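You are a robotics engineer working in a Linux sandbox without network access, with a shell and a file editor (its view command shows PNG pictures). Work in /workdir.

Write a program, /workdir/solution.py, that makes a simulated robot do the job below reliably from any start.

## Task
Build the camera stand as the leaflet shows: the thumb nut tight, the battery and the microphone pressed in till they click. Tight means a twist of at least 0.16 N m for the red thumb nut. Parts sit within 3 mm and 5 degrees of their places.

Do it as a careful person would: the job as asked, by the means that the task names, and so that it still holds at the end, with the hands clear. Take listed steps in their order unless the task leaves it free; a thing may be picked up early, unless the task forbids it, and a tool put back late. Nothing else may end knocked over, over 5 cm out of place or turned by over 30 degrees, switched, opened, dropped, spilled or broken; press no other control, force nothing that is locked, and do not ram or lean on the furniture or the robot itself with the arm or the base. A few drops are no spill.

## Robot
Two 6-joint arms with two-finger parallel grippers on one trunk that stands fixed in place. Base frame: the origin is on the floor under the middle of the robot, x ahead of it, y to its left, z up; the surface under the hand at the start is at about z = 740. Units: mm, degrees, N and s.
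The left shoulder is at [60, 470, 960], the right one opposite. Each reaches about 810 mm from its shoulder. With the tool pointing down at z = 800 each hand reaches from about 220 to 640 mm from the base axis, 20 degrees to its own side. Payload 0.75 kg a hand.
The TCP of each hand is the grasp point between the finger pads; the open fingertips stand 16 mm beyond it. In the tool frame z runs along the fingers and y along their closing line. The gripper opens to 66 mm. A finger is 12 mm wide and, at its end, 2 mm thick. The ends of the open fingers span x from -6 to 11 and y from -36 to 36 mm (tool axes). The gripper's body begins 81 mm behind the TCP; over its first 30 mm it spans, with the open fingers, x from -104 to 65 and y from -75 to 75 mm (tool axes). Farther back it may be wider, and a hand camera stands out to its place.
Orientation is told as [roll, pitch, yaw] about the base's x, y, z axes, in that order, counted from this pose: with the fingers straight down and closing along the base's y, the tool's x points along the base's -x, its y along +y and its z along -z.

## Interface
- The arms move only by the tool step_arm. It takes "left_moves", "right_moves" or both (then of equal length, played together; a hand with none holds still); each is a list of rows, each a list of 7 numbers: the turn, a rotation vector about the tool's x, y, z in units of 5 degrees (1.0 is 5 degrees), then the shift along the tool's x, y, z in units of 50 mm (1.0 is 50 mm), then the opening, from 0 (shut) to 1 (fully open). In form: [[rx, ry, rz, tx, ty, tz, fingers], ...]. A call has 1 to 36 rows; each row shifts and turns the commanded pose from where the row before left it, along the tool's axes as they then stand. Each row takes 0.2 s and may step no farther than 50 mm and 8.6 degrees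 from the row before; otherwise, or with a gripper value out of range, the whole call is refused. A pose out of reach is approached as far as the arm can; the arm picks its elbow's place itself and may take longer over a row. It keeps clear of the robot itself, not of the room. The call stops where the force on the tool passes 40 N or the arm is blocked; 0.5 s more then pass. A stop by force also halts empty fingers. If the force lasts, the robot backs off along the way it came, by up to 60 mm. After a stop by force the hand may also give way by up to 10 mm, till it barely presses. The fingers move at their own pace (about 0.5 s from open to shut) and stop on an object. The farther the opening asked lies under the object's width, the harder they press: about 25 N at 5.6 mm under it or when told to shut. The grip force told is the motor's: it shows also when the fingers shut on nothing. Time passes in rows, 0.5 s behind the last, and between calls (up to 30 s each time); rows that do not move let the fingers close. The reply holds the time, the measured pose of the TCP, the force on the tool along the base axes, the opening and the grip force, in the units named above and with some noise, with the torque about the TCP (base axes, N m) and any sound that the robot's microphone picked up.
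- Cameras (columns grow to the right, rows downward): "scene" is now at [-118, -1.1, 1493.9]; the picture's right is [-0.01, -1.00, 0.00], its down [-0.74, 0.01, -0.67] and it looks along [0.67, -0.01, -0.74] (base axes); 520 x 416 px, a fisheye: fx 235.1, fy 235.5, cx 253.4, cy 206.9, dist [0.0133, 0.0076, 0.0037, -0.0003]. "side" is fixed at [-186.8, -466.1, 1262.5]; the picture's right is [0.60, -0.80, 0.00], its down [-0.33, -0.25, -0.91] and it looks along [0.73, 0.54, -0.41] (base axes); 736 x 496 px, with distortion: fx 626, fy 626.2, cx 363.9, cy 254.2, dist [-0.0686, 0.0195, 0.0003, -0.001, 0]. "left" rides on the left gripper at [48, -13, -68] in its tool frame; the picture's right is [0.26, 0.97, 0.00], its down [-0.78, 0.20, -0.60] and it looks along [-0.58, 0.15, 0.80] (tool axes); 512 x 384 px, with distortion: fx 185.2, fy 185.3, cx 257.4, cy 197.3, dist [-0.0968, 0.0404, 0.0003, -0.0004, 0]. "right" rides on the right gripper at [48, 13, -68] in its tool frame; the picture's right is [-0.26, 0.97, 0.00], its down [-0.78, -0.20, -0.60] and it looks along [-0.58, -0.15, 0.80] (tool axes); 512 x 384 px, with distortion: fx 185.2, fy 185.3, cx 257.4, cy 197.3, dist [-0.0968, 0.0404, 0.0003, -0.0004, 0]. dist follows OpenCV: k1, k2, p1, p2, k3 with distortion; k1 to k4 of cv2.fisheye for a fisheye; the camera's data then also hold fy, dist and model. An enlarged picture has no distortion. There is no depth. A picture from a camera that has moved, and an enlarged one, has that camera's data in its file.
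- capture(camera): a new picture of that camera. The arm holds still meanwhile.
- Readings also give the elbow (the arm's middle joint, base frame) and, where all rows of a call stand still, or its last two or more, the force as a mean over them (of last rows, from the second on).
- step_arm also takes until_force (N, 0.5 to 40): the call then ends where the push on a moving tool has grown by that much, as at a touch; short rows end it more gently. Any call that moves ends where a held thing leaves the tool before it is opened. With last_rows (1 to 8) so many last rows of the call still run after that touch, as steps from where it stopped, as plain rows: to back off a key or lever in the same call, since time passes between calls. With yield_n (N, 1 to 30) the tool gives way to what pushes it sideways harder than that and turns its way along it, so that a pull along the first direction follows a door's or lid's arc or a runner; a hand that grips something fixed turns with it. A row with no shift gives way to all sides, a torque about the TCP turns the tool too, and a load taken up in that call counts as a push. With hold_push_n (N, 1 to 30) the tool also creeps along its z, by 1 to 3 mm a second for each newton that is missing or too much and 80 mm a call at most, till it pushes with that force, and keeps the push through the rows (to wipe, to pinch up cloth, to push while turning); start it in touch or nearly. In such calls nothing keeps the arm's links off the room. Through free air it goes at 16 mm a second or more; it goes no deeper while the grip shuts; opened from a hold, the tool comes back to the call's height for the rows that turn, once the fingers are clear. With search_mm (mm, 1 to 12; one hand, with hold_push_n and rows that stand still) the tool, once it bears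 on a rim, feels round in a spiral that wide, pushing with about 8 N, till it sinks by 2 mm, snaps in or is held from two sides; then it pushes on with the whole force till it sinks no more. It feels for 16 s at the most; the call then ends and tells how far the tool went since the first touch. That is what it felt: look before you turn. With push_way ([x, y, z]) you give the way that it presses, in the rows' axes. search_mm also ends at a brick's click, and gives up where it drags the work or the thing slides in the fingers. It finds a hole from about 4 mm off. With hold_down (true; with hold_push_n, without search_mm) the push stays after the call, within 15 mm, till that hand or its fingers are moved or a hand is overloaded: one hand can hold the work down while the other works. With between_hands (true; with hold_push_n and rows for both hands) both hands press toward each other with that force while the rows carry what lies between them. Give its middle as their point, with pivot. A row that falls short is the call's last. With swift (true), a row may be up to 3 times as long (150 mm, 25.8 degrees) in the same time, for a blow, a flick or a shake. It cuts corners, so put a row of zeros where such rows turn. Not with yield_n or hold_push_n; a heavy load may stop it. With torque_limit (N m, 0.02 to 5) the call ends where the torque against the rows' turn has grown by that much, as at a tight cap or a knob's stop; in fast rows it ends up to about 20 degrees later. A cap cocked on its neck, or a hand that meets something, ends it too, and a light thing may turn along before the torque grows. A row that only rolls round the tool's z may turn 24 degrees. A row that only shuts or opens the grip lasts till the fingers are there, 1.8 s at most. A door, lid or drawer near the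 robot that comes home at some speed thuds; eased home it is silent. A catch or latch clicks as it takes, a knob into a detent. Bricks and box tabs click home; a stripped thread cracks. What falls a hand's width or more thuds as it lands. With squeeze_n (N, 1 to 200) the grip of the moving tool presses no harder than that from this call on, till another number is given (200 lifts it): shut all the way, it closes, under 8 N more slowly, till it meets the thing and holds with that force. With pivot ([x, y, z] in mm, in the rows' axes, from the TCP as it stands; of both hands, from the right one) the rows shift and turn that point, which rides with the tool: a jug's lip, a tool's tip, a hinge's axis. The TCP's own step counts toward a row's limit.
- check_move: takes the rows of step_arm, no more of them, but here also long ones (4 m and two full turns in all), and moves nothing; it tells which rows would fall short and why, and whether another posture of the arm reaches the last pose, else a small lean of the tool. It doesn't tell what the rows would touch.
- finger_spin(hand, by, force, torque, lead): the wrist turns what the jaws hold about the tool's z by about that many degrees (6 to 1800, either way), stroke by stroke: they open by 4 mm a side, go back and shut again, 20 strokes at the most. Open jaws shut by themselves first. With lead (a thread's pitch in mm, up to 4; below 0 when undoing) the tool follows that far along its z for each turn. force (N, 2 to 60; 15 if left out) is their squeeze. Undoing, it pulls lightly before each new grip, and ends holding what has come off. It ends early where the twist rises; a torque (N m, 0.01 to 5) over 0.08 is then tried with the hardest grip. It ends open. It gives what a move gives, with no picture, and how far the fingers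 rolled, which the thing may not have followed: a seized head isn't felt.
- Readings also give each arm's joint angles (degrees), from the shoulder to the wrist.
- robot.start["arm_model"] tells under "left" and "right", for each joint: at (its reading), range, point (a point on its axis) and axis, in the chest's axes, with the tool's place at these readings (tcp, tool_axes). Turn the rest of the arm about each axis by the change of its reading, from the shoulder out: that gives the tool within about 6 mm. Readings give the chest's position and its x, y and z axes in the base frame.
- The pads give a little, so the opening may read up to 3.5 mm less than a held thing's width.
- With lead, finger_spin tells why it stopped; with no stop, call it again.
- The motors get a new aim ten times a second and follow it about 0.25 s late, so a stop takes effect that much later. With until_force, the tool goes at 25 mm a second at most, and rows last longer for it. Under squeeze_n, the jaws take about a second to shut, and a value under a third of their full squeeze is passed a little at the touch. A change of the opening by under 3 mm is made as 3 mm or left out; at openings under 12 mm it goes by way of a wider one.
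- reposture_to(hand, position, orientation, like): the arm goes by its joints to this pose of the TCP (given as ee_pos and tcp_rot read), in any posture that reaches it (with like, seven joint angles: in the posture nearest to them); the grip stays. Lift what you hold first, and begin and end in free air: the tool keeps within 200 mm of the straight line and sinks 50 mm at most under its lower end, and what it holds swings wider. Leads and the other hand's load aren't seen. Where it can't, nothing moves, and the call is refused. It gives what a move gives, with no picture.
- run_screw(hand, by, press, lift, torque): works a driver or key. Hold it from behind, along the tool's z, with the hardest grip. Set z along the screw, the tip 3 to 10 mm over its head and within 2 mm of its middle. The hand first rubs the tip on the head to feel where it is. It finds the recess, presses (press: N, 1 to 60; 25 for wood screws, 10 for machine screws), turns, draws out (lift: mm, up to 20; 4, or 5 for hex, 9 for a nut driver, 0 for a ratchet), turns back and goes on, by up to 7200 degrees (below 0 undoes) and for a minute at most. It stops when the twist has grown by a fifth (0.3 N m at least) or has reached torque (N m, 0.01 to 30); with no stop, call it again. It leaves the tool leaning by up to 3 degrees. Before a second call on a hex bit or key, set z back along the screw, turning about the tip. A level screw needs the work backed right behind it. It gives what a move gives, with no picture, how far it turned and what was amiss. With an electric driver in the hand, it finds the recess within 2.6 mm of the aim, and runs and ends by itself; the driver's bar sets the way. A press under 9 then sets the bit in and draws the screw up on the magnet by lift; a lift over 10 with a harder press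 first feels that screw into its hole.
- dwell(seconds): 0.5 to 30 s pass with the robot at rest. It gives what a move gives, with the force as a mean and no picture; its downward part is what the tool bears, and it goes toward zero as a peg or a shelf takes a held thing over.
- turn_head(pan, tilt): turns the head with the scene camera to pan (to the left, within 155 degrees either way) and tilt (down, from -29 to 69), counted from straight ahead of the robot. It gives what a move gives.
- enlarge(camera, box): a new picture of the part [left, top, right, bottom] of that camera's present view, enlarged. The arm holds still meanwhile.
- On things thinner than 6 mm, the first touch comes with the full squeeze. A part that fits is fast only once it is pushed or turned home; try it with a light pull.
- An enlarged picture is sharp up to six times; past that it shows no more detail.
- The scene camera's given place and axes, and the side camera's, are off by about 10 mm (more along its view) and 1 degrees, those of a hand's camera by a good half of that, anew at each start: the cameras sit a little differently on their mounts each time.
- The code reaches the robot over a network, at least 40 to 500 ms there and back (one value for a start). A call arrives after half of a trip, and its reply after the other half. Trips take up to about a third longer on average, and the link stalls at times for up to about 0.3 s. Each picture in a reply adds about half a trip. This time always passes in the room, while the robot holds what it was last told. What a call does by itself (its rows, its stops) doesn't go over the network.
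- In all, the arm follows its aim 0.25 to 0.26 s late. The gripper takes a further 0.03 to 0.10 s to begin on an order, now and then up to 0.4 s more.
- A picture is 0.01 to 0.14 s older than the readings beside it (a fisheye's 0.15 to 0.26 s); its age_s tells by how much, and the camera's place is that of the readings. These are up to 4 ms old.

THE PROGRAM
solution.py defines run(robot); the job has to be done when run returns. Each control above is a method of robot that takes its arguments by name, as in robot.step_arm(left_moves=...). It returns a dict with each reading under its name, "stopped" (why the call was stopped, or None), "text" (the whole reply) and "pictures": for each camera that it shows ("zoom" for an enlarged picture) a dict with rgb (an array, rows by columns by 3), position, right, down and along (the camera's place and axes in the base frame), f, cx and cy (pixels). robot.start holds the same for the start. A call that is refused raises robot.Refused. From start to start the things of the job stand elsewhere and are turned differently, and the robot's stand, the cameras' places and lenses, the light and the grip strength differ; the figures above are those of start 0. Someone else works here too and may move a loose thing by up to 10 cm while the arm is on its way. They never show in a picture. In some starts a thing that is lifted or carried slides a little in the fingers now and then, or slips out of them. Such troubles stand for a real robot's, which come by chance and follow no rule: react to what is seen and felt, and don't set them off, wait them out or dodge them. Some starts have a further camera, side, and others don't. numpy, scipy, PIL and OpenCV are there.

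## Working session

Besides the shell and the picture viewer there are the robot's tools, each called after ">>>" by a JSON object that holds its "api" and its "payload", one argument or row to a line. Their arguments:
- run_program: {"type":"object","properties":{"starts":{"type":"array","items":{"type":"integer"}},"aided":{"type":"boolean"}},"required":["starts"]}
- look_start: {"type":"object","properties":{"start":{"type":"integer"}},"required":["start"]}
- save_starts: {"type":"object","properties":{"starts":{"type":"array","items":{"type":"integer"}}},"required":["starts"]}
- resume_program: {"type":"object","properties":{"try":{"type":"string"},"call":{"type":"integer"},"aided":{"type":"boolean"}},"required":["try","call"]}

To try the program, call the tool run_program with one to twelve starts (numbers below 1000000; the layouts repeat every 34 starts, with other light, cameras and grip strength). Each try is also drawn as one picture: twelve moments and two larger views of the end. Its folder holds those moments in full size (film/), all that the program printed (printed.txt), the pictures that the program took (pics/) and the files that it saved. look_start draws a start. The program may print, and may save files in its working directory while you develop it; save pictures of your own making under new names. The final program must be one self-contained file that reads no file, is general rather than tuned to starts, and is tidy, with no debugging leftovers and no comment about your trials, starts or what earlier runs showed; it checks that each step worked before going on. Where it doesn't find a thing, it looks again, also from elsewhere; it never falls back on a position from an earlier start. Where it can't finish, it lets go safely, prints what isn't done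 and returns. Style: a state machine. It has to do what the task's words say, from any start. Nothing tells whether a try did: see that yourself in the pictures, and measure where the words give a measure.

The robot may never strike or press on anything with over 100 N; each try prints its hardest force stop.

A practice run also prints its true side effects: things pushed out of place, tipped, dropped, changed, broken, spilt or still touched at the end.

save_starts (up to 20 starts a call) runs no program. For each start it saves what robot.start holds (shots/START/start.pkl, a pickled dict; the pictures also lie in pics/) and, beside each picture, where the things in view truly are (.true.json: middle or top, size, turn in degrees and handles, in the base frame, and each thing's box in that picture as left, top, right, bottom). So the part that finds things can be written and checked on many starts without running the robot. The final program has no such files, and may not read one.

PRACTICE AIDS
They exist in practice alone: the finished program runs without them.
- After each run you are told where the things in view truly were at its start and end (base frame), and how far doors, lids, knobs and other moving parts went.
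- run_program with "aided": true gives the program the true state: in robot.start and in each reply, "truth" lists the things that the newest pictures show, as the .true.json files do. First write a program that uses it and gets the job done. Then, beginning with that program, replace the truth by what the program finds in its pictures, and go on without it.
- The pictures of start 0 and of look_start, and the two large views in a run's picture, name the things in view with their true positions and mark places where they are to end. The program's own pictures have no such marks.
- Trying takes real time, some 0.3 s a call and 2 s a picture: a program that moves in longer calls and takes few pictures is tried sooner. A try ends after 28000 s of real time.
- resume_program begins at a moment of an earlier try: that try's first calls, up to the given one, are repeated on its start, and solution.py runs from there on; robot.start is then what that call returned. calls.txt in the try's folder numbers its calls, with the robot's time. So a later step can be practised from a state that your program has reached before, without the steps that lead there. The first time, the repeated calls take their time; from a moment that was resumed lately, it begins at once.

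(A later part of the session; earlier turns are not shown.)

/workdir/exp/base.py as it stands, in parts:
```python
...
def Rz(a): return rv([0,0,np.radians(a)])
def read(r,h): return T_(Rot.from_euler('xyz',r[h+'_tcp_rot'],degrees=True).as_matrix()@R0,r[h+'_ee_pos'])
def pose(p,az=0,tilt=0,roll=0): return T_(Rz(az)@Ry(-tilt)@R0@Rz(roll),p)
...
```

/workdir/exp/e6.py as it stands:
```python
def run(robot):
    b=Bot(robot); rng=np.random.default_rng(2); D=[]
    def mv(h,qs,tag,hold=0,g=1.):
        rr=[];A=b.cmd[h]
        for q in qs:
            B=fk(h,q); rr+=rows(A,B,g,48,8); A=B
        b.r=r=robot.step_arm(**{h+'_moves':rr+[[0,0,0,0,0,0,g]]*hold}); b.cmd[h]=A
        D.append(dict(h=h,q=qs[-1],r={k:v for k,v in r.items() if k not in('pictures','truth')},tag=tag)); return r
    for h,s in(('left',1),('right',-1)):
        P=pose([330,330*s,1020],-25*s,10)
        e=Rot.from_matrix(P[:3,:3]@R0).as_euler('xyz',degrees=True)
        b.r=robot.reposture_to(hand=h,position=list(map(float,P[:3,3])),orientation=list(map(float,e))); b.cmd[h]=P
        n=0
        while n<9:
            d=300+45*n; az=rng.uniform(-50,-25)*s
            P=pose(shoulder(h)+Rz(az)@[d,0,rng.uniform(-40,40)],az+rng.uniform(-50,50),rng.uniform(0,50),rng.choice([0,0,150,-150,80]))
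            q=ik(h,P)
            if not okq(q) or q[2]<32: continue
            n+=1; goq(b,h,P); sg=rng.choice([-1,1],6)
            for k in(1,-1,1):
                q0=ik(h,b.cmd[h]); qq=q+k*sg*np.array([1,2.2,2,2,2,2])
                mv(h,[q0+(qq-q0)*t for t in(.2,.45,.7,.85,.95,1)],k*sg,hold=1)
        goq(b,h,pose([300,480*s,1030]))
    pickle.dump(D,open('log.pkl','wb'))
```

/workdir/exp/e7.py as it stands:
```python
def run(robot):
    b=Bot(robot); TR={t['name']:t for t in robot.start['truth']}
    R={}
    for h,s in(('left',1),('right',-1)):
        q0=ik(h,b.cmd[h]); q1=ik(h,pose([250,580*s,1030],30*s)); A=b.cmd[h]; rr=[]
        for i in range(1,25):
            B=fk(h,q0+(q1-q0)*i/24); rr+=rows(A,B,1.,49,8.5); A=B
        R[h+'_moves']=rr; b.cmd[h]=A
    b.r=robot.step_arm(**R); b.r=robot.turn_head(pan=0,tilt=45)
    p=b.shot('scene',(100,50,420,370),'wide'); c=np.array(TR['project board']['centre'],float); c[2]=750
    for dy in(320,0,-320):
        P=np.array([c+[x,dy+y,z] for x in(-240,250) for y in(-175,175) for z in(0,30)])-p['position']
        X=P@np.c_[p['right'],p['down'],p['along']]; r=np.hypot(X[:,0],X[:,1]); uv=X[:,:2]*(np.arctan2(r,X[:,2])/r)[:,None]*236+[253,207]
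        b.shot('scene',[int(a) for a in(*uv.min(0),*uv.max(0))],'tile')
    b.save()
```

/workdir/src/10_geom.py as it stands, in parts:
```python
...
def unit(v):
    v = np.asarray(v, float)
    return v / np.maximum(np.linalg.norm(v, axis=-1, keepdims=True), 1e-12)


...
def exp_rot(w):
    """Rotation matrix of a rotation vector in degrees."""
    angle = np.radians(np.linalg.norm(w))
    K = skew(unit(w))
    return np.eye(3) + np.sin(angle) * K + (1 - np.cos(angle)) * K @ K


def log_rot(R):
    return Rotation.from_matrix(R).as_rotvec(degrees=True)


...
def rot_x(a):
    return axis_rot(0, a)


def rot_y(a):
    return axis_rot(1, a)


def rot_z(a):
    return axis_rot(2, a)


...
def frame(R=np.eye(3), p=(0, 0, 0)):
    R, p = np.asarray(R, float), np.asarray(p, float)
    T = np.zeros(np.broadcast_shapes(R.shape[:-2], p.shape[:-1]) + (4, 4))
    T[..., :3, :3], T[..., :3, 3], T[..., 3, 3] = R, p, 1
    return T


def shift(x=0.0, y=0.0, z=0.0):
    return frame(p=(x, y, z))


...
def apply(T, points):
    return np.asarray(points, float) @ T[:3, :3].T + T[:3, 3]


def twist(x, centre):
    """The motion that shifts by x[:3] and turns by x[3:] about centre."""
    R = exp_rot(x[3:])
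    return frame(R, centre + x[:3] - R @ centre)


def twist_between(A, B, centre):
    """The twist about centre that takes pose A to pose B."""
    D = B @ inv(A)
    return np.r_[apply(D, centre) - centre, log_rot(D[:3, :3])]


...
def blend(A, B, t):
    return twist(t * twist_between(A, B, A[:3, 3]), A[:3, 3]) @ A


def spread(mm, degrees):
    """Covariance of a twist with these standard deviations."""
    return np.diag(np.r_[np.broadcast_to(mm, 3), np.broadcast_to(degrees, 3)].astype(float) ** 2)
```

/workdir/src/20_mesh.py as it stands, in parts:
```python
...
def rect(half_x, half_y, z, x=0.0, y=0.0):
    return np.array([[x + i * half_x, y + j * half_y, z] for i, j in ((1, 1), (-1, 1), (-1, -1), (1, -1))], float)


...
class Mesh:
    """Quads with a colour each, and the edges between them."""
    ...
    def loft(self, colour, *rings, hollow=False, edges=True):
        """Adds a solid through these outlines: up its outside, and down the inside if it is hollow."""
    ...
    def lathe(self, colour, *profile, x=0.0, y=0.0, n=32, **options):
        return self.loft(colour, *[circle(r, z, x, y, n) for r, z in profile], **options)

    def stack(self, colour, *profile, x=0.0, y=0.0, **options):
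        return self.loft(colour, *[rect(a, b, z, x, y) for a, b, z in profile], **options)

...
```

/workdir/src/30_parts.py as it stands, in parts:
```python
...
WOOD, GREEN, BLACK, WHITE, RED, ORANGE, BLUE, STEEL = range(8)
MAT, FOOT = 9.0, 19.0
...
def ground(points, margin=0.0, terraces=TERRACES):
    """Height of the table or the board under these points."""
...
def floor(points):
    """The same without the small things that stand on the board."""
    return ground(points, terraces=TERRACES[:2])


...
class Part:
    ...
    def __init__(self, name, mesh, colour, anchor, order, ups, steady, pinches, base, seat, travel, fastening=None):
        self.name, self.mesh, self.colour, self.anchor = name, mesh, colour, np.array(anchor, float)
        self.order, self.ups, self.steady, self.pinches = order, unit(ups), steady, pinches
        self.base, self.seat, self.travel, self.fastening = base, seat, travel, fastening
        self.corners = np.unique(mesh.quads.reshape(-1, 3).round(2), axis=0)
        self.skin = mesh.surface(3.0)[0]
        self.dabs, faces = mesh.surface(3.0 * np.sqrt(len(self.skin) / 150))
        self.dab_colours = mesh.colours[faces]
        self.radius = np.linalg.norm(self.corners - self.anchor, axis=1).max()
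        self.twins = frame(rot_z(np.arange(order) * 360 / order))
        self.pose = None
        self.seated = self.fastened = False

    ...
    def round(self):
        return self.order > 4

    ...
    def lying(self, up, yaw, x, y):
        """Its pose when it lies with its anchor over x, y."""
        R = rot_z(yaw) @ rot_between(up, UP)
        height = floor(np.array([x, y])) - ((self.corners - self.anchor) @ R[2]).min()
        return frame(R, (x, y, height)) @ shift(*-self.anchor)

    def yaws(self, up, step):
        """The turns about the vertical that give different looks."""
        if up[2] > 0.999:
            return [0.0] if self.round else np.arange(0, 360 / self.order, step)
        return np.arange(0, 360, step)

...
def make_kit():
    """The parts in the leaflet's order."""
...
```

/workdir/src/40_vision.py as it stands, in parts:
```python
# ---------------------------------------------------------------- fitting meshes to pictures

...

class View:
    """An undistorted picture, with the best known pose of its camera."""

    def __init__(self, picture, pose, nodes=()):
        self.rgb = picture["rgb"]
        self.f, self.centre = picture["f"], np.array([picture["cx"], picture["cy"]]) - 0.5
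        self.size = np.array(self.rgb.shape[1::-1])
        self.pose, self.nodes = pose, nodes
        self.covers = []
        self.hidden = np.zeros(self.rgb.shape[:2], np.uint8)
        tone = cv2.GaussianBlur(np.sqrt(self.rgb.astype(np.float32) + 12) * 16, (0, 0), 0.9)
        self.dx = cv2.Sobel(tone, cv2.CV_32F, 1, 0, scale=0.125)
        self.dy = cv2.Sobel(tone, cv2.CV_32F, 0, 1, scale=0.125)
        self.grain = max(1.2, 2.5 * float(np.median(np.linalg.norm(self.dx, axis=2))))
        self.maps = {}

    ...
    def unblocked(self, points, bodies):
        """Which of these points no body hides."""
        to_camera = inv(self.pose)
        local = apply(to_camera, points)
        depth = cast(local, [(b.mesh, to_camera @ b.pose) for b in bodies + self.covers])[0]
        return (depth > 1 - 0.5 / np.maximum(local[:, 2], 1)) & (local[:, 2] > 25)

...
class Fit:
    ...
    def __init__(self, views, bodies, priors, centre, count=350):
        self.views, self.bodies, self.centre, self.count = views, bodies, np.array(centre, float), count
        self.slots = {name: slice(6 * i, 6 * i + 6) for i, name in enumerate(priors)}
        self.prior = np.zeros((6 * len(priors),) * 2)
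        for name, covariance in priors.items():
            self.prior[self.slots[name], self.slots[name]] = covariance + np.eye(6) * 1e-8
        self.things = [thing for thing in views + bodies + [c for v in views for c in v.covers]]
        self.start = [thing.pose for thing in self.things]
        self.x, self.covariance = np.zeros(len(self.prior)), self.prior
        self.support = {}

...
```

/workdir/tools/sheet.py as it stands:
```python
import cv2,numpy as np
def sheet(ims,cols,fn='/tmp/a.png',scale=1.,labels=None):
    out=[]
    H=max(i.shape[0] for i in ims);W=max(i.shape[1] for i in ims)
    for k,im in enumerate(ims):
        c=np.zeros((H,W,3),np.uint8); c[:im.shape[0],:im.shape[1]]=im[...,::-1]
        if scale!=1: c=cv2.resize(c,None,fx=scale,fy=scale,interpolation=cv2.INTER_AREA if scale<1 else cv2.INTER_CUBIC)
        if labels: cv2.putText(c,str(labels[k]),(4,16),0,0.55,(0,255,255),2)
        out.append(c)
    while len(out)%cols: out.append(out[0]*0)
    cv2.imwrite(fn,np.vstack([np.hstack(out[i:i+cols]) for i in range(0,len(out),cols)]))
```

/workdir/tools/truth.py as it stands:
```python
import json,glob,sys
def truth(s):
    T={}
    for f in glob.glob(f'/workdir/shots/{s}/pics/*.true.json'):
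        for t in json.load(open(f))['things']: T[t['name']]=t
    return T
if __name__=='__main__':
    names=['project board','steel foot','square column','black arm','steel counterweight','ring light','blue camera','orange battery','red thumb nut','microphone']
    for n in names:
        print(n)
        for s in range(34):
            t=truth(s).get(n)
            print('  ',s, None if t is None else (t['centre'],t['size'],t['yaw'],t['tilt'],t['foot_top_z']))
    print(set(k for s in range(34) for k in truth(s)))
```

```bash
cd /workdir; cat > src/60_arm.py <<'E'
# ---------------------------------------------------------------- the arms
# Joints: waist, shoulder, elbow, forearm roll, wrist pitch, wrist roll.

UPPER_ARM, FOREARM, HAND = 305.85, 300.0, 199.72
TOOL_AXES = np.array([[0, 0, 1.0], [0, 1, 0], [-1, 0, 0]])
JOINT_RANGE = np.array([[-60, -90, 30, -150, 14, -168], [130, 64, 160, 150, 118, 168]], float)
STIFFNESS = np.array([43, 265, 227, 20, 37, 10.4])
# How far a joint trails its aim: by friction, by friction per metre of lever, and by sag per metre of lever.
DRAG = np.array([0.15, 0.02, 0.02, 0.16, 0.23, 0.14])
LOAD_DRAG = np.array([0, 1.67, 1.17, 0, 0, 0])
SAG = np.array([0, 2.97, 1.81, 7.2, 0, 0])
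FULL_OPENING = 66.0


class Setback(Exception):
    """A step did not work out; the job goes on from a fresh look at the table."""


class Linkage:
    """The nominal geometry of one arm, in the base frame."""

    def __init__(self, side):
        self.signs = np.array([side, 1, 1, side, 1, side])
        self.shoulder = np.array([60.0, -470.0 * side, 960.0])

    def links(self, q):
        """Elbow, wrist and tool pose."""
        q = np.asarray(q, float) * self.signs
        waist = rot_z(q[..., 0])
        elbow = self.shoulder + UPPER_ARM * (waist @ rot_y(q[..., 1] - 78.77))[..., 0]
        forearm = waist @ rot_y(q[..., 1] + q[..., 2] - 90)
        wrist = elbow + FOREARM * forearm[..., 0]
        R = forearm @ rot_x(q[..., 3]) @ rot_y(q[..., 4]) @ rot_x(q[..., 5]) @ TOOL_AXES
        return elbow, wrist, frame(R, wrist + HAND * R[..., 2])

    def forward(self, q):
        return self.links(q)[2]

    def inverse(self, T):
        """Joints for a tool pose, elbow up; the arm is nearly straight where the pose is too far off."""
        x, y, z = np.moveaxis(T[..., :3, 3] - HAND * T[..., :3, 2] - self.shoulder, -1, 0)
        out = np.hypot(x, y)
        bend = np.arccos(np.clip((out ** 2 + z ** 2 - UPPER_ARM ** 2 - FOREARM ** 2) / (2 * UPPER_ARM * FOREARM),
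                                 -1, 0.997))
        rise = np.arctan2(z, out) + np.arctan2(FOREARM * np.sin(bend), UPPER_ARM + FOREARM * np.cos(bend))
        waist, bend, rise = np.degrees([np.arctan2(y, x), bend, rise])
        M = np.swapaxes(rot_z(waist) @ rot_y(bend - rise), -1, -2) @ T[..., :3, :3] @ TOOL_AXES.T
        wrist = np.degrees([np.arctan2(M[..., 1, 0], -M[..., 2, 0]), np.arccos(np.clip(M[..., 0, 0], -1, 1)),
                            np.arctan2(M[..., 0, 1], M[..., 0, 2])])
        return np.stack([waist, 78.77 - rise, bend + 11.23, *wrist], -1) * self.signs

    def rates(self, q, point):
        """Metres that a point of the tool moves, along x, y and z, per radian of each joint."""
        T = self.forward(np.asarray(q)[..., None, :] + 0.01 * np.r_[np.zeros((1, 6)), np.eye(6)])
        places = T[..., :3, :3] @ np.asarray(point, float) + T[..., :3, 3]
        return (places[..., 1:, :] - places[..., :1, :]) / np.radians(10)

    def levers(self, q):
        """The levers with which the hand's weight acts on the joints."""
        return self.rates(q, (0, 0, -130))[..., 2]


class Calibration:
    """A Kalman estimate of where the tool truly is in the world, given the joint readings.

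    Its errors: joint offsets, joint sag, a twist of the arm's foot, and a rest that holds only nearby.
    """
    NEARBY = np.array([1.5, 1.5, 1.5, 0.5, 0.5, 0.5])

    def __init__(self, linkage):
        self.linkage, self.base = linkage, np.eye(4)
        self.errors = np.zeros(24)
        self.doubt = np.diag(np.r_[1, 1, 1.2, 2.5, 2, 1.5, 0, 1, 1, 4, 4, 0, 9, 9, 9, 0.8, 0.8, 0.8, self.NEARBY] ** 2)

    def bias(self, q, errors):
        return errors[:6] + errors[6:12] * self.linkage.levers(q)

    def ends(self, errors):
        return self.base @ twist(errors[12:18], self.linkage.shoulder), twist(errors[18:], np.zeros(3))

    def pose(self, q, errors=None):
        errors = self.errors if errors is None else errors
        foot, tip = self.ends(errors)
        return foot @ self.linkage.forward(q + self.bias(q, errors)) @ tip

    def joints(self, T, exact=True):
        foot, tip = self.ends(self.errors)
        true = self.linkage.inverse(inv(foot) @ T @ inv(tip))
        q = true - self.errors[:6]
        for _ in range(2 * exact):
            q = true - self.bias(q, self.errors)
        return q

    def forecast(self, q, centre):
        """How the tool's twist about centre depends on the errors, and its covariance."""
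        T = self.pose(q)
        H = np.array([twist_between(T, self.pose(q, self.errors + 0.01 * e), centre) for e in np.eye(24)]).T * 100
        return H, H @ self.doubt @ H.T + spread(0.1, 0.03)

    def learn(self, H, before, x, after):
        """Takes in a fit that found the twist x and narrowed its covariance from before to after."""
        gain = self.doubt @ H.T @ np.linalg.inv(before)
        self.errors = self.errors + gain @ x
        self.doubt = self.doubt - gain @ (before - after) @ gain.T

    def moved(self, degrees):
        keep = np.r_[np.ones(18), np.full(6, np.exp(-degrees / 60))]
        self.errors = self.errors * keep
        self.doubt = self.doubt * np.outer(keep, keep)
        self.doubt[18:, 18:] += np.diag(self.NEARBY ** 2 * (1 - keep[-1] ** 2) + self.NEARBY ** 2 * 0.01)


class Arm:
    """Moves one soft arm to poses in the world, leading its joints by their friction and sag."""

    def __init__(self, rig, name):
        self.rig, self.name, self.side = rig, name, -1 if name == "left" else 1
        self.linkage = Linkage(self.side)
        self.calibration = Calibration(self.linkage)
        self.q, self.trim = None, np.zeros((2, 6))
        self.read(rig.robot.start)
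        self.aim, self.aim_known, self.opening = self.told, False, FULL_OPENING
        self.camera = inv(self.told) @ camera_pose(rig.robot.start["pictures"][name])
        self.mount_error = np.eye(4)
        self.parked = False

    def read(self, reply):
        R = Rotation.from_euler("xyz", reply[self.name + "_tcp_rot"], degrees=True).as_matrix()
        self.told = frame(R @ np.diag([-1.0, 1, -1]), reply[self.name + "_ee_pos"])
        self.width, self.force = reply[self.name + "_width"], np.array(reply[self.name + "_force"])
        self.torque = np.array(reply[self.name + "_torque"])
        before, self.q = self.q, self.linkage.inverse(self.told)
        travel = 0.0 if before is None else np.abs(self.q - before).max()
        if travel > 0.2:
            self.calibration.moved(travel)
            self.trim *= np.exp(-travel / 150)

    @property
    def pose(self):
        return self.calibration.pose(self.q)

    def joints(self, T):
        return self.calibration.joints(T)

    def lead(self, q, way=0.0):
        """How far the aim must be from the joints for them to move this way (-1 to 1; 0 is at ease)."""
        levers = self.linkage.levers(q)
        trim = (self.trim[0] * (1 - way) + self.trim[1] * (1 + way)) / 2
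        return SAG * levers + way * (DRAG + LOAD_DRAG * np.abs(levers)) + trim

    def strain(self, force, point):
        """How far the joints give when a point of the tool presses with this force."""
        return np.degrees(self.linkage.rates(self.q, point) @ force / STIFFNESS)

    def command(self, aims, **options):
        """Sends the aim through these joint positions."""
        rows = []
        for T in self.linkage.forward(np.atleast_2d(aims)):
            start = self.aim
            distance, angle = gap(start, T)
            count = int(max(distance / 48, angle / 8.3)) + 1
            for k in range(count):
                following = blend(start, T, (k + 1) / count)
                D, self.aim = inv(self.aim) @ following, following
                rows.append([float(a) for a in (*log_rot(D[:3, :3]) / 5, *D[:3, 3] / 50, self.opening / FULL_OPENING)])
        self.parked = False
        for k in range(0, len(rows), 36):
            reply = self.rig.call("step_arm", **{self.name + "_moves": rows[k:k + 36]}, **options)
            if reply["stopped"]:
                self.lose_aim()
                raise Setback(f"the {self.name} arm was stopped: {reply['stopped']}")

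    def lose_aim(self):
        self.aim, self.aim_known = self.linkage.forward(self.q + self.lead(self.q)), False

    def regain_aim(self):
        """Makes the commanded pose known again; needs free air."""
        if not self.aim_known:
            angles = Rotation.from_matrix(self.aim[:3, :3] @ np.diag([-1.0, 1, -1])).as_euler("xyz", degrees=True)
            self.rig.call("reposture_to", hand=self.name, position=self.aim[:3, 3].tolist(),
                          orientation=angles.tolist(), like=np.insert(self.q, 2, 0).tolist())
            self.aim_known = True

    def follow(self, path, speed=25.0):
        """Moves along joint positions, gently at both ends, by at most about speed mm a row."""
        path = np.vstack([self.q, path])
        poses = self.linkage.forward(path)
        steps = np.maximum(np.linalg.norm(np.diff(poses[:, :3, 3], axis=0), axis=1), 4 * np.abs(np.diff(path, axis=0)).max(1))
        along = np.r_[0, np.cumsum(steps + 1e-6)]
        t = np.linspace(0, 1, int(1.5 * along[-1] / speed) + 3)
        path = np.array([np.interp(along[-1] * t * t * (3 - 2 * t), along, joint) for joint in path.T]).T
        way, ways = np.zeros(6), []
        for change in np.diff(path, axis=0):
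            way = np.clip(way + change / 0.05, -1, 1)
            ways.append(way)
        self.command(path[1:] + self.lead(path[1:], np.array(ways)))

    def line(self, goal, speed=12.0):
        """Moves the tool straight to a pose."""
        start = self.pose
        distance, angle = gap(start, goal)
        count = int(max(distance / 8, angle / 3)) + 1
        path = self.joints(np.array([blend(start, goal, (k + 1) / count) for k in range(count)]))
        if np.abs(np.diff(np.vstack([self.q, path]), axis=0)).max() > 45 or path[:, 1].max() > 69:
            raise Setback(f"the {self.name} arm cannot go straight on")
        self.follow(path, speed)

    def way_to(self, q, least):
        """The way that each joint has to turn, or 0 where it is less than least mm off."""
        reach = np.maximum(np.linalg.norm(self.linkage.rates(q, (0, 0, 0)), axis=1), 0.06) * np.radians(1000)
        return np.sign(q - self.q) * (np.abs(q - self.q) * reach > least)

    def settle(self, goal, within=0.5):
        """Nudges the joints till the tool stands at a nearby pose, and leaves them at ease."""
        q = self.joints(goal)
        for _ in range(7):
            way = self.way_to(q, within / 2)
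            distance, angle = gap(self.pose, goal)
            if max(distance, angle) < within or not way.any():
                break
            self.command([np.where(way != 0, q, self.q) + self.lead(q, way)] * 2)
            self.trim = np.clip(self.trim + 0.7 * (q - self.q) * [way < 0, way > 0], -1.2, 1.2)
        self.ease()

    def ease(self):
        self.command(self.q + self.lead(self.q))

    def move(self, goal, within=0.5, speed=12.0):
        self.line(goal, speed)
        self.settle(goal, within)

    def grip(self, opening, **options):
        self.opening = float(np.clip(opening, 0, FULL_OPENING))
        self.command([self.q + self.lead(self.q)] * 3, **options)


class Rig:
    """The robot: passes the readings of each call on to the arms, and takes the pictures."""

    def __init__(self, robot):
        self.robot, self.reply = robot, robot.start
        self.arms = [Arm(self, "left"), Arm(self, "right")]
        self.base, self.scene = np.eye(4), None

    def call(self, control, **arguments):
        try:
            self.reply = getattr(self.robot, control)(**arguments)
        except self.robot.Refused as refusal:
            raise Setback(f"{control} was refused: {refusal}") from refusal
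        for arm in self.arms:
            arm.read(self.reply)
        return self.reply

    def face_table(self):
        self.call("turn_head", pan=0, tilt=45)
        self.scene = self.robot.capture(camera="scene")["pictures"]["scene"]

    def enlarged(self, camera, uv=None):
        """An undistorted picture of what lies at these pixels, or of all that the camera sees."""
        size = np.array(self.robot.start["pictures"][camera]["rgb"].shape[1::-1])
        low, high = np.zeros(2), size
        if uv is not None:
            shape = size / size[0] if camera != "scene" else np.ones(2)
            half = shape * np.clip((np.ptp(uv, axis=0) / shape).max(), size[0] / 6, size[1]) / 2
            middle = np.clip((uv.min(0) + uv.max(0)) / 2, half, size - half)
            low, high = middle - half, middle + half
        return self.robot.enlarge(camera=camera, box=[int(a) for a in (*low, *high)])["pictures"]["zoom"]

    def scene_view(self, points):
        """The head camera's view of these points of the world."""
        local = apply(inv(self.base @ camera_pose(self.scene)), points)
        off_axis = np.arctan2(np.linalg.norm(local[:, :2], axis=1), local[:, 2])
        uv = unit(local[:, :2]) * off_axis[:, None] * self.scene["f"] + [self.scene["cx"], self.scene["cy"]]
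        picture = self.enlarged("scene", uv)
        return View(picture, self.base @ camera_pose(picture), ("scene",))

    def hand_view(self, arm, points=None):
        """A hand camera's view of these points of the tool's frame; its pose is in that frame, too."""
        uv = None
        if points is not None:
            lens = self.robot.start["pictures"][arm.name]
            local = apply(inv(arm.mount_error @ arm.camera), points)
            uv = local[:, :2] / np.maximum(local[:, 2:], 20) * lens["f"] + [lens["cx"], lens["cy"]]
        picture = self.enlarged(arm.name, uv)
        return View(picture, arm.mount_error @ inv(arm.told) @ camera_pose(picture), ("hand",))


E
cat > src/70_plan.py <<'E'
# ---------------------------------------------------------------- the gripper, and what is in its way

PINCH = np.array([3.5, 0.0, 8.0])
FINGERTIP = 16.0
# The rail, the motor, the bracket and the camera: x, y and z ranges in the tool's frame.
HOUSING = np.array([[-26, 30, -75, 75, -105, -78], [-34, 22, -22, 22, -160, -105], [-106, -34, -23, 23, -142, -100],
                    [28, 68, -26, 26, -92, -60]], float)
# Room that is kept round the fingertips, the fingers, the housing and the arm's links.
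ROOM = np.array([2.0, 6.0, 13.0, 48.0])
CELL, CORNER, CELLS = 2.0, np.array([-320.0, -700.0]), np.array([380, 700])


def finger_section(z, width):
    """The corners of a finger's cross-section at height z of the tool's frame."""
    back = FINGERTIP - max(z, -45)
    x0, x1, y0, y1 = -1.4 - 0.36 * back, 8.5 + 0.31 * back, 0.07 * back, 1.6 + 0.38 * back
    return rect((x1 - x0) / 2, (y1 - y0) / 2, z, (x0 + x1) / 2, (width + y0 + y1) / 2)


def fingers_mesh(width):
    mesh = Mesh()
    for side in (1, -1):
        mesh.loft(BLACK, *[(finger_section(z, width) * [1, side, 1])[::side] for z in (-80, -45, -15, FINGERTIP)])
    return mesh


def fingertips_mesh(width):
    """The exact outline of the fingers' ends, by which a hand camera finds its place on the tool."""
    mesh = Mesh()
    root = np.array([[16.1, 16.5, -20], [-15, 14, -20], [-13.5, 3.26, -20], [18.3, 2.1, -20]])
    for side in (1, -1):
        sections = root + [0, width / 2, 0], finger_section(FINGERTIP, width)
        mesh.loft(BLACK, *[(section * [1, side, 1])[::side] for section in sections])
    keep = mesh.ends[:, :, 2].max(1) > 0
    mesh.ends, mesh.sides, mesh.sharp = mesh.ends[keep], mesh.sides[keep], np.zeros(keep.sum(), bool)
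    return mesh


def gripper_mesh(width):
    mesh = fingers_mesh(width).lathe(BLACK, (40, -260), (40, -160), n=8)
    for box in HOUSING:
        mesh.box(BLACK, *box)
    return mesh


@functools.lru_cache(None)
def gripper_points(width):
    """Points on the gripper, each with the number of the room that it needs."""
    points, rooms = [], []
    for z in (16, 11, 6, 0, -7, -15, -25, -35, -45, -62):
        section = finger_section(z, width)
        section = np.r_[section, (section[[0, 2]] + section[[1, 3]]) / 2]
        points += [section, section * [1, -1, 1]]
        rooms += [0 if z > -30 else 1] * 12
    for box in HOUSING:
        ticks = [np.linspace(a, b, int((b - a) / 26) + 2) for a, b in box.reshape(3, 2)]
        grid = np.array(list(itertools.product(ticks[0], ticks[1], box[4:])))
        points.append(grid)
        rooms += [2] * len(grid)
    points.append(np.array([[0, 0, -165], [0, 0, -200.0]]))
    return np.concatenate(points), np.array(rooms + [3, 3])


def fouls(points, width):
    """Whether any of these points of the tool's frame is in the way of jaws that close to this width."""
    x, y, z = points.T
    back = FINGERTIP - z
    hit = (back > -2) & (x > -2.5 - 0.36 * back) & (x < 9.5 + 0.31 * back) \
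        & (np.abs(y) > width / 2 + 2 + 0.07 * back) & (np.abs(y) < width / 2 + 14 + 0.38 * back)
    for box in HOUSING:
        hit |= np.all((points > box[::2] - 12) & (points < box[1::2] + 12), 1)
    return hit.any()


class Relief:
    """The heights of all that stands on the table, widened by each of the rooms."""

    def __init__(self, parts):
        grid = CORNER + CELL * np.moveaxis(np.indices(CELLS), 0, -1)
        top = ground(grid).astype(np.float32)
        self.floor = floor(grid)
        x, y = grid[..., 0], np.abs(grid[..., 1])
        leaflet = np.clip((x - 190) * 3, 0, 280) * (y < 270)
        top = np.maximum(top, leaflet.astype(np.float32))
        for part in parts:
            points = apply(part.pose, np.r_[part.skin, part.corners])
            np.maximum.at(top, self.cells(points), points[:, 2])
        discs = [cv2.getStructuringElement(cv2.MORPH_ELLIPSE, (2 * int(room / CELL) + 1,) * 2) for room in ROOM]
        self.tops = np.array([cv2.dilate(top, disc) for disc in discs])

    @staticmethod
    def cells(points):
        ij = np.clip((points[..., :2] - CORNER) / CELL + 0.5, 0, CELLS - 1).astype(int)
        return ij[..., 0], ij[..., 1]

    def clearance(self, poses, points, rooms):
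        """For each pose, by how much these points clear what is under them."""
        placed = points.astype(np.float32) @ np.swapaxes(poses[:, :3, :3], 1, 2).astype(np.float32) \
            + poses[:, None, :3, 3].astype(np.float32)
        return (placed[..., 2] - self.tops[(rooms,) + self.cells(placed)] - 0.7 * ROOM[rooms]).min(1)

    def arm_clearance(self, arm, q, width, load=None):
        """The same for an arm at these joint positions, with the points of what it holds."""
        elbow, wrist, _ = arm.linkage.links(q)
        poses = arm.calibration.pose(q)
        points, rooms = gripper_points(round(width))
        if load is not None:
            points, rooms = np.r_[points, load], np.r_[rooms, np.ones(len(load), int)]
        forearm = apply(arm.calibration.base, wrist[:, None] + np.linspace(0, 1, 7)[:, None] * (elbow - wrist)[:, None])
        return np.minimum(self.clearance(poses, points, rooms),
                          (forearm[..., 2] - self.tops[(3,) + self.cells(forearm)] - ROOM[3]).min(1))

    def route(self, arm, goal, width, load=None):
        """A path of joint positions to the goal that keeps clear of everything."""
        def raised(q, by):
            return np.maximum(q - by * np.array([0, 1, 0.25, 0, 0, 0]), JOINT_RANGE[0] - 5)

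        def drawn_in(q, by):
            return np.r_[q[0], min(q[1], 25) - by, max(q[2], 80), q[3:]]

        options = [[goal]] + [[raised(arm.q, a), raised(goal, b), goal] for a in (0, 7, 14, 25) for b in (0, 7, 14, 25)]
        options += [[raised(arm.q, a), drawn_in(arm.q, a), drawn_in(goal, a), raised(goal, a), goal] for a in (10, 25)]
        wanted = min(30, self.arm_clearance(arm, np.array([arm.q, goal]), width, load).min() - 2)
        best = (-np.inf, None, None)
        for corners in options:
            corners = [arm.q] + corners
            path = np.concatenate([np.linspace(a, b, int(np.abs(b - a).max() / 1.5) + 2)[1:]
                                   for a, b in zip(corners, corners[1:])])
            from_ends = np.minimum(np.abs(path - arm.q).max(1), np.abs(path - goal).max(1))
            clearance = self.arm_clearance(arm, path, width, load)
            short = np.minimum(wanted + 2.5 * from_ends, 40) - clearance
            score = -max(short.max(), 0) - 0.05 * len(path)
            if score > best[0]:
                best = (score, path, clearance.min())
        if best[2] < min(wanted, 0) - 3:
            raise Setback(f"no free way for the {arm.name} arm")
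        return best[1]


# ---------------------------------------------------------------- choosing grasps

BACK_OFF = 65.0
REGRASP_COST = 4.0


def discomfort(q):
    """Grows as the joints near their limits or a singular posture; infinite beyond them."""
    margin = np.minimum(q - JOINT_RANGE[0], JOINT_RANGE[1] - q) / [10, 8, 25, 60, 25, 25]
    return np.where(margin.min(-1) < 0, np.inf, np.sum(np.maximum(1 - margin, 0) ** 2, -1))


class Grasps:
    """The ways to hold a part: poses[k, i] is the tool's pose in the part's frame, for its twin i."""

    def __init__(self, part):
        poses, self.widths, self.costs, self.points = [], [], [], []
        skin = np.r_[part.skin, part.corners]
        for rank, (point, axis, width) in enumerate(part.pinches):
            for y, angle in itertools.product((axis, -axis), np.arange(0, 360, 7.5)):
                z = exp_rot(angle * y) @ (-UP if abs(y[2]) < 0.5 else np.eye(3)[0])
                G = frame(np.c_[np.cross(y, z), y, z], point) @ shift(*-PINCH)
                known = poses and np.abs(np.array(poses) - G).max((2, 3)).min() < 1e-3
                if not known and not fouls(apply(inv(G), skin), width):
                    poses.append(part.twins @ G)
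                    self.widths.append(width)
                    self.costs.append(0.3 * rank + (width > 50))
        self.poses, self.widths, self.costs = np.array(poses), np.array(self.widths), np.array(self.costs)

    def rate(self, arm, pose, relief, rise, play, steepest):
        """The cost of each grasp on the part at a pose, where the jaws have this play; and its best twin."""
        tools = (pose @ self.poses).reshape(-1, 4, 4)
        kinds = np.repeat(np.arange(len(self.poses)), self.poses.shape[1])
        tilt = np.degrees(np.arccos(np.clip(-tools[:, 2, 2], -1, 1)))
        cost = np.where(tilt < steepest, (tilt / 45) ** 2 + 0.3 * (tools[:, 2, 0] > 0.1), np.inf)
        for moved in (lambda T: T, lambda T: shift(z=rise) @ T, lambda T: T @ shift(z=-BACK_OFF)):
            live = np.flatnonzero(np.isfinite(cost))
            cost[live] += discomfort(arm.calibration.joints(moved(tools[live]), exact=False)) / 2
        for width in np.unique(self.widths):
            live = np.flatnonzero(np.isfinite(cost) & (self.widths[kinds] == width))
            if len(live):
                clear = np.inf
                for opening, back in ((width + play, 0), (width, 0), (width + play, 15), (width + play, 40)):
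                    points, rooms = gripper_points(round(min(opening, FULL_OPENING)))
                    clear = np.minimum(clear, relief.clearance(tools[live] @ shift(z=-back), points, rooms))
                cost[live] += np.where(clear < 0, np.inf, 0.5 * np.exp(-np.maximum(clear, 0) / 2))
        cost = cost.reshape(self.poses.shape[:2])
        return cost.min(1) + self.costs / 2, cost.argmin(1)


class Move:
    """One pick and place: the arm, its grasp and the jaws' width on the part, and where the part goes."""

    def __init__(self, arm, kind, grasp, width, target, final):
        self.arm, self.kind, self.grasp, self.width, self.target, self.final = arm, kind, grasp, width, target, final


def free_spots(part, arms, relief):
    """A few roomy places on the mat, within easy reach of one arm or of both."""
    spots = np.array(list(itertools.product(np.arange(-120.0, 121, 10), np.arange(-360.0, 361, 10))))
    taken = ((relief.tops[0] != MAT) | (relief.floor != MAT)).astype(np.uint8)
    room = CELL * cv2.distanceTransform(1 - taken, cv2.DIST_L2, 5)[relief.cells(spots)]
    tall = (relief.tops[0] > FOOT + 1).astype(np.uint8)
    elbow_room = CELL * cv2.distanceTransform(1 - tall, cv2.DIST_L2, 5)[relief.cells(spots)]
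    merit = np.minimum(elbow_room, 70) + np.minimum(room, part.radius + 15) - 1e4 * (room < 0.75 * part.radius + 6)
    far = np.array([np.linalg.norm(spots - apply(arm.calibration.base, arm.linkage.shoulder)[:2], axis=1) for arm in arms])
    chosen = []
    for strain, count in ((np.abs(far[0] - 430), 2), (np.abs(far[1] - 430), 2), (far.max(0) - 560, 3)):
        score = merit - 0.4 * np.maximum(strain, 0)
        for _ in range(count):
            if score.max() > -5e3:
                chosen.append(spots[np.argmax(score)])
                score[np.linalg.norm(spots - chosen[-1], axis=1) < 45] = -np.inf
    return chosen


def plan_move(part, grasps, seat, arms, relief, penalties):
    """The first pick and place on the cheapest way of the part to its seat, by way of the mat if need be."""
    def rate(pose, rise, play, steepest):
        rated = [grasps.rate(arm, pose, relief, rise, play, steepest) for arm in arms]
        return np.array([cost for cost, _ in rated]), np.array([twin for _, twin in rated])

    start, start_twins = rate(part.pose, part.rise, 20, 75)
    start = start + penalties
    places = [seat]
    rated = [rate(seat, part.travel + 25, 10, 100)]
    to_go = np.zeros(1)
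    if (start + rated[0][0]).min() > REGRASP_COST + 1:
        places += [part.lying(up, yaw, *spot) for spot in free_spots(part, arms, relief)
                   for up in part.ups[:part.steady] for yaw in part.yaws(up, 30)]
        rated += [rate(pose, 40, 20, 60) for pose in places[1:]]
        to_go = np.r_[0, np.full(len(places) - 1, np.inf)]
    costs = np.array([cost for cost, _ in rated])
    for _ in range(3):
        onward = (costs + to_go[:, None, None]).min(0)
        to_go[1:] = (costs[1:] + onward).min((1, 2)) + REGRASP_COST
    total = start + costs + to_go[:, None, None]
    place, hand, kind = np.unravel_index(np.argmin(total), total.shape)
    if not np.isfinite(total.min()):
        raise Setback(f"no hand can bring the {part.name} to its place")
    grasp, at_target = (grasps.poses[kind, twins[hand, kind]] for twins in (start_twins, rated[place][1]))
    return Move(arms[hand], kind, grasp, grasps.widths[kind], places[place] @ at_target @ inv(grasp), place == 0)


E
python3 - <<'E'
import re
p='/workdir/src/40_vision.py'; s=open(p).read()
s=s.replace('''class View:
    """An undistorted''','''def camera_pose(picture):
    U, _, V = np.linalg.svd(np.c_[picture["right"], picture["down"], picture["along"]])
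    return frame(U @ V, picture["position"])


class View:
    """An undistorted''')
s=s.replace("        self.covers = []\n","").replace("for b in bodies + self.covers])[0]","for b in bodies])[0]")
s=s.replace("self.things = [thing for thing in views + bodies + [c for v in views for c in v.covers]]","self.things = views + bodies")
open(p,'w').write(s)
p='/workdir/src/30_parts.py'; s=open(p).read()
s=s.replace("        self.pose = None\n","        self.rise = 45.0 if travel < 34 else 60.0\n        self.pose = None\n")
open(p,'w').write(s)
E
cat > /tmp/t.py <<'E'
exec(open('/workdir/tools/dev.py').read())
for p in make_kit():
    t=time.time(); g=Grasps(p); print(p.name,g.poses.shape,np.unique(g.widths,return_counts=True),round(time.time()-t,2),len(p.skin))
print(len(gripper_points(40)[0]))
t=time.time(); r=Relief([]); print(time.time()-t)
L=Linkage(-1); q=np.array([[40,20,70,30,60,-20.]]); print(L.inverse(L.forward(q)),L.levers(q))
E
python3 /tmp/t.py
```

```text
battery (192, 2, 4, 4) (array([26, 56]), array([96, 96])) 0.07 761
column (59, 4, 4, 4) (array([20]), array([59])) 0.05 1552
arm (73, 1, 4, 4) (array([30]), array([73])) 0.12 4042
thumb nut (48, 24, 4, 4) (array([30]), array([48])) 0.02 339
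counterweight (48, 24, 4, 4) (array([38]), array([48])) 0.02 626
ring light (28, 36, 4, 4) (array([18.4]), array([28])) 0.05 2738
camera (144, 2, 4, 4) (array([42, 60]), array([48, 96])) 0.1 1529
microphone (48, 24, 4, 4) (array([24]), array([48])) 0.02 446
250
0.08379316329956055
[[ 40.  20.  70.  30.  60. -20.]] [[ 0.   -0.49 -0.33  0.03 -0.03  0.  ]]
```

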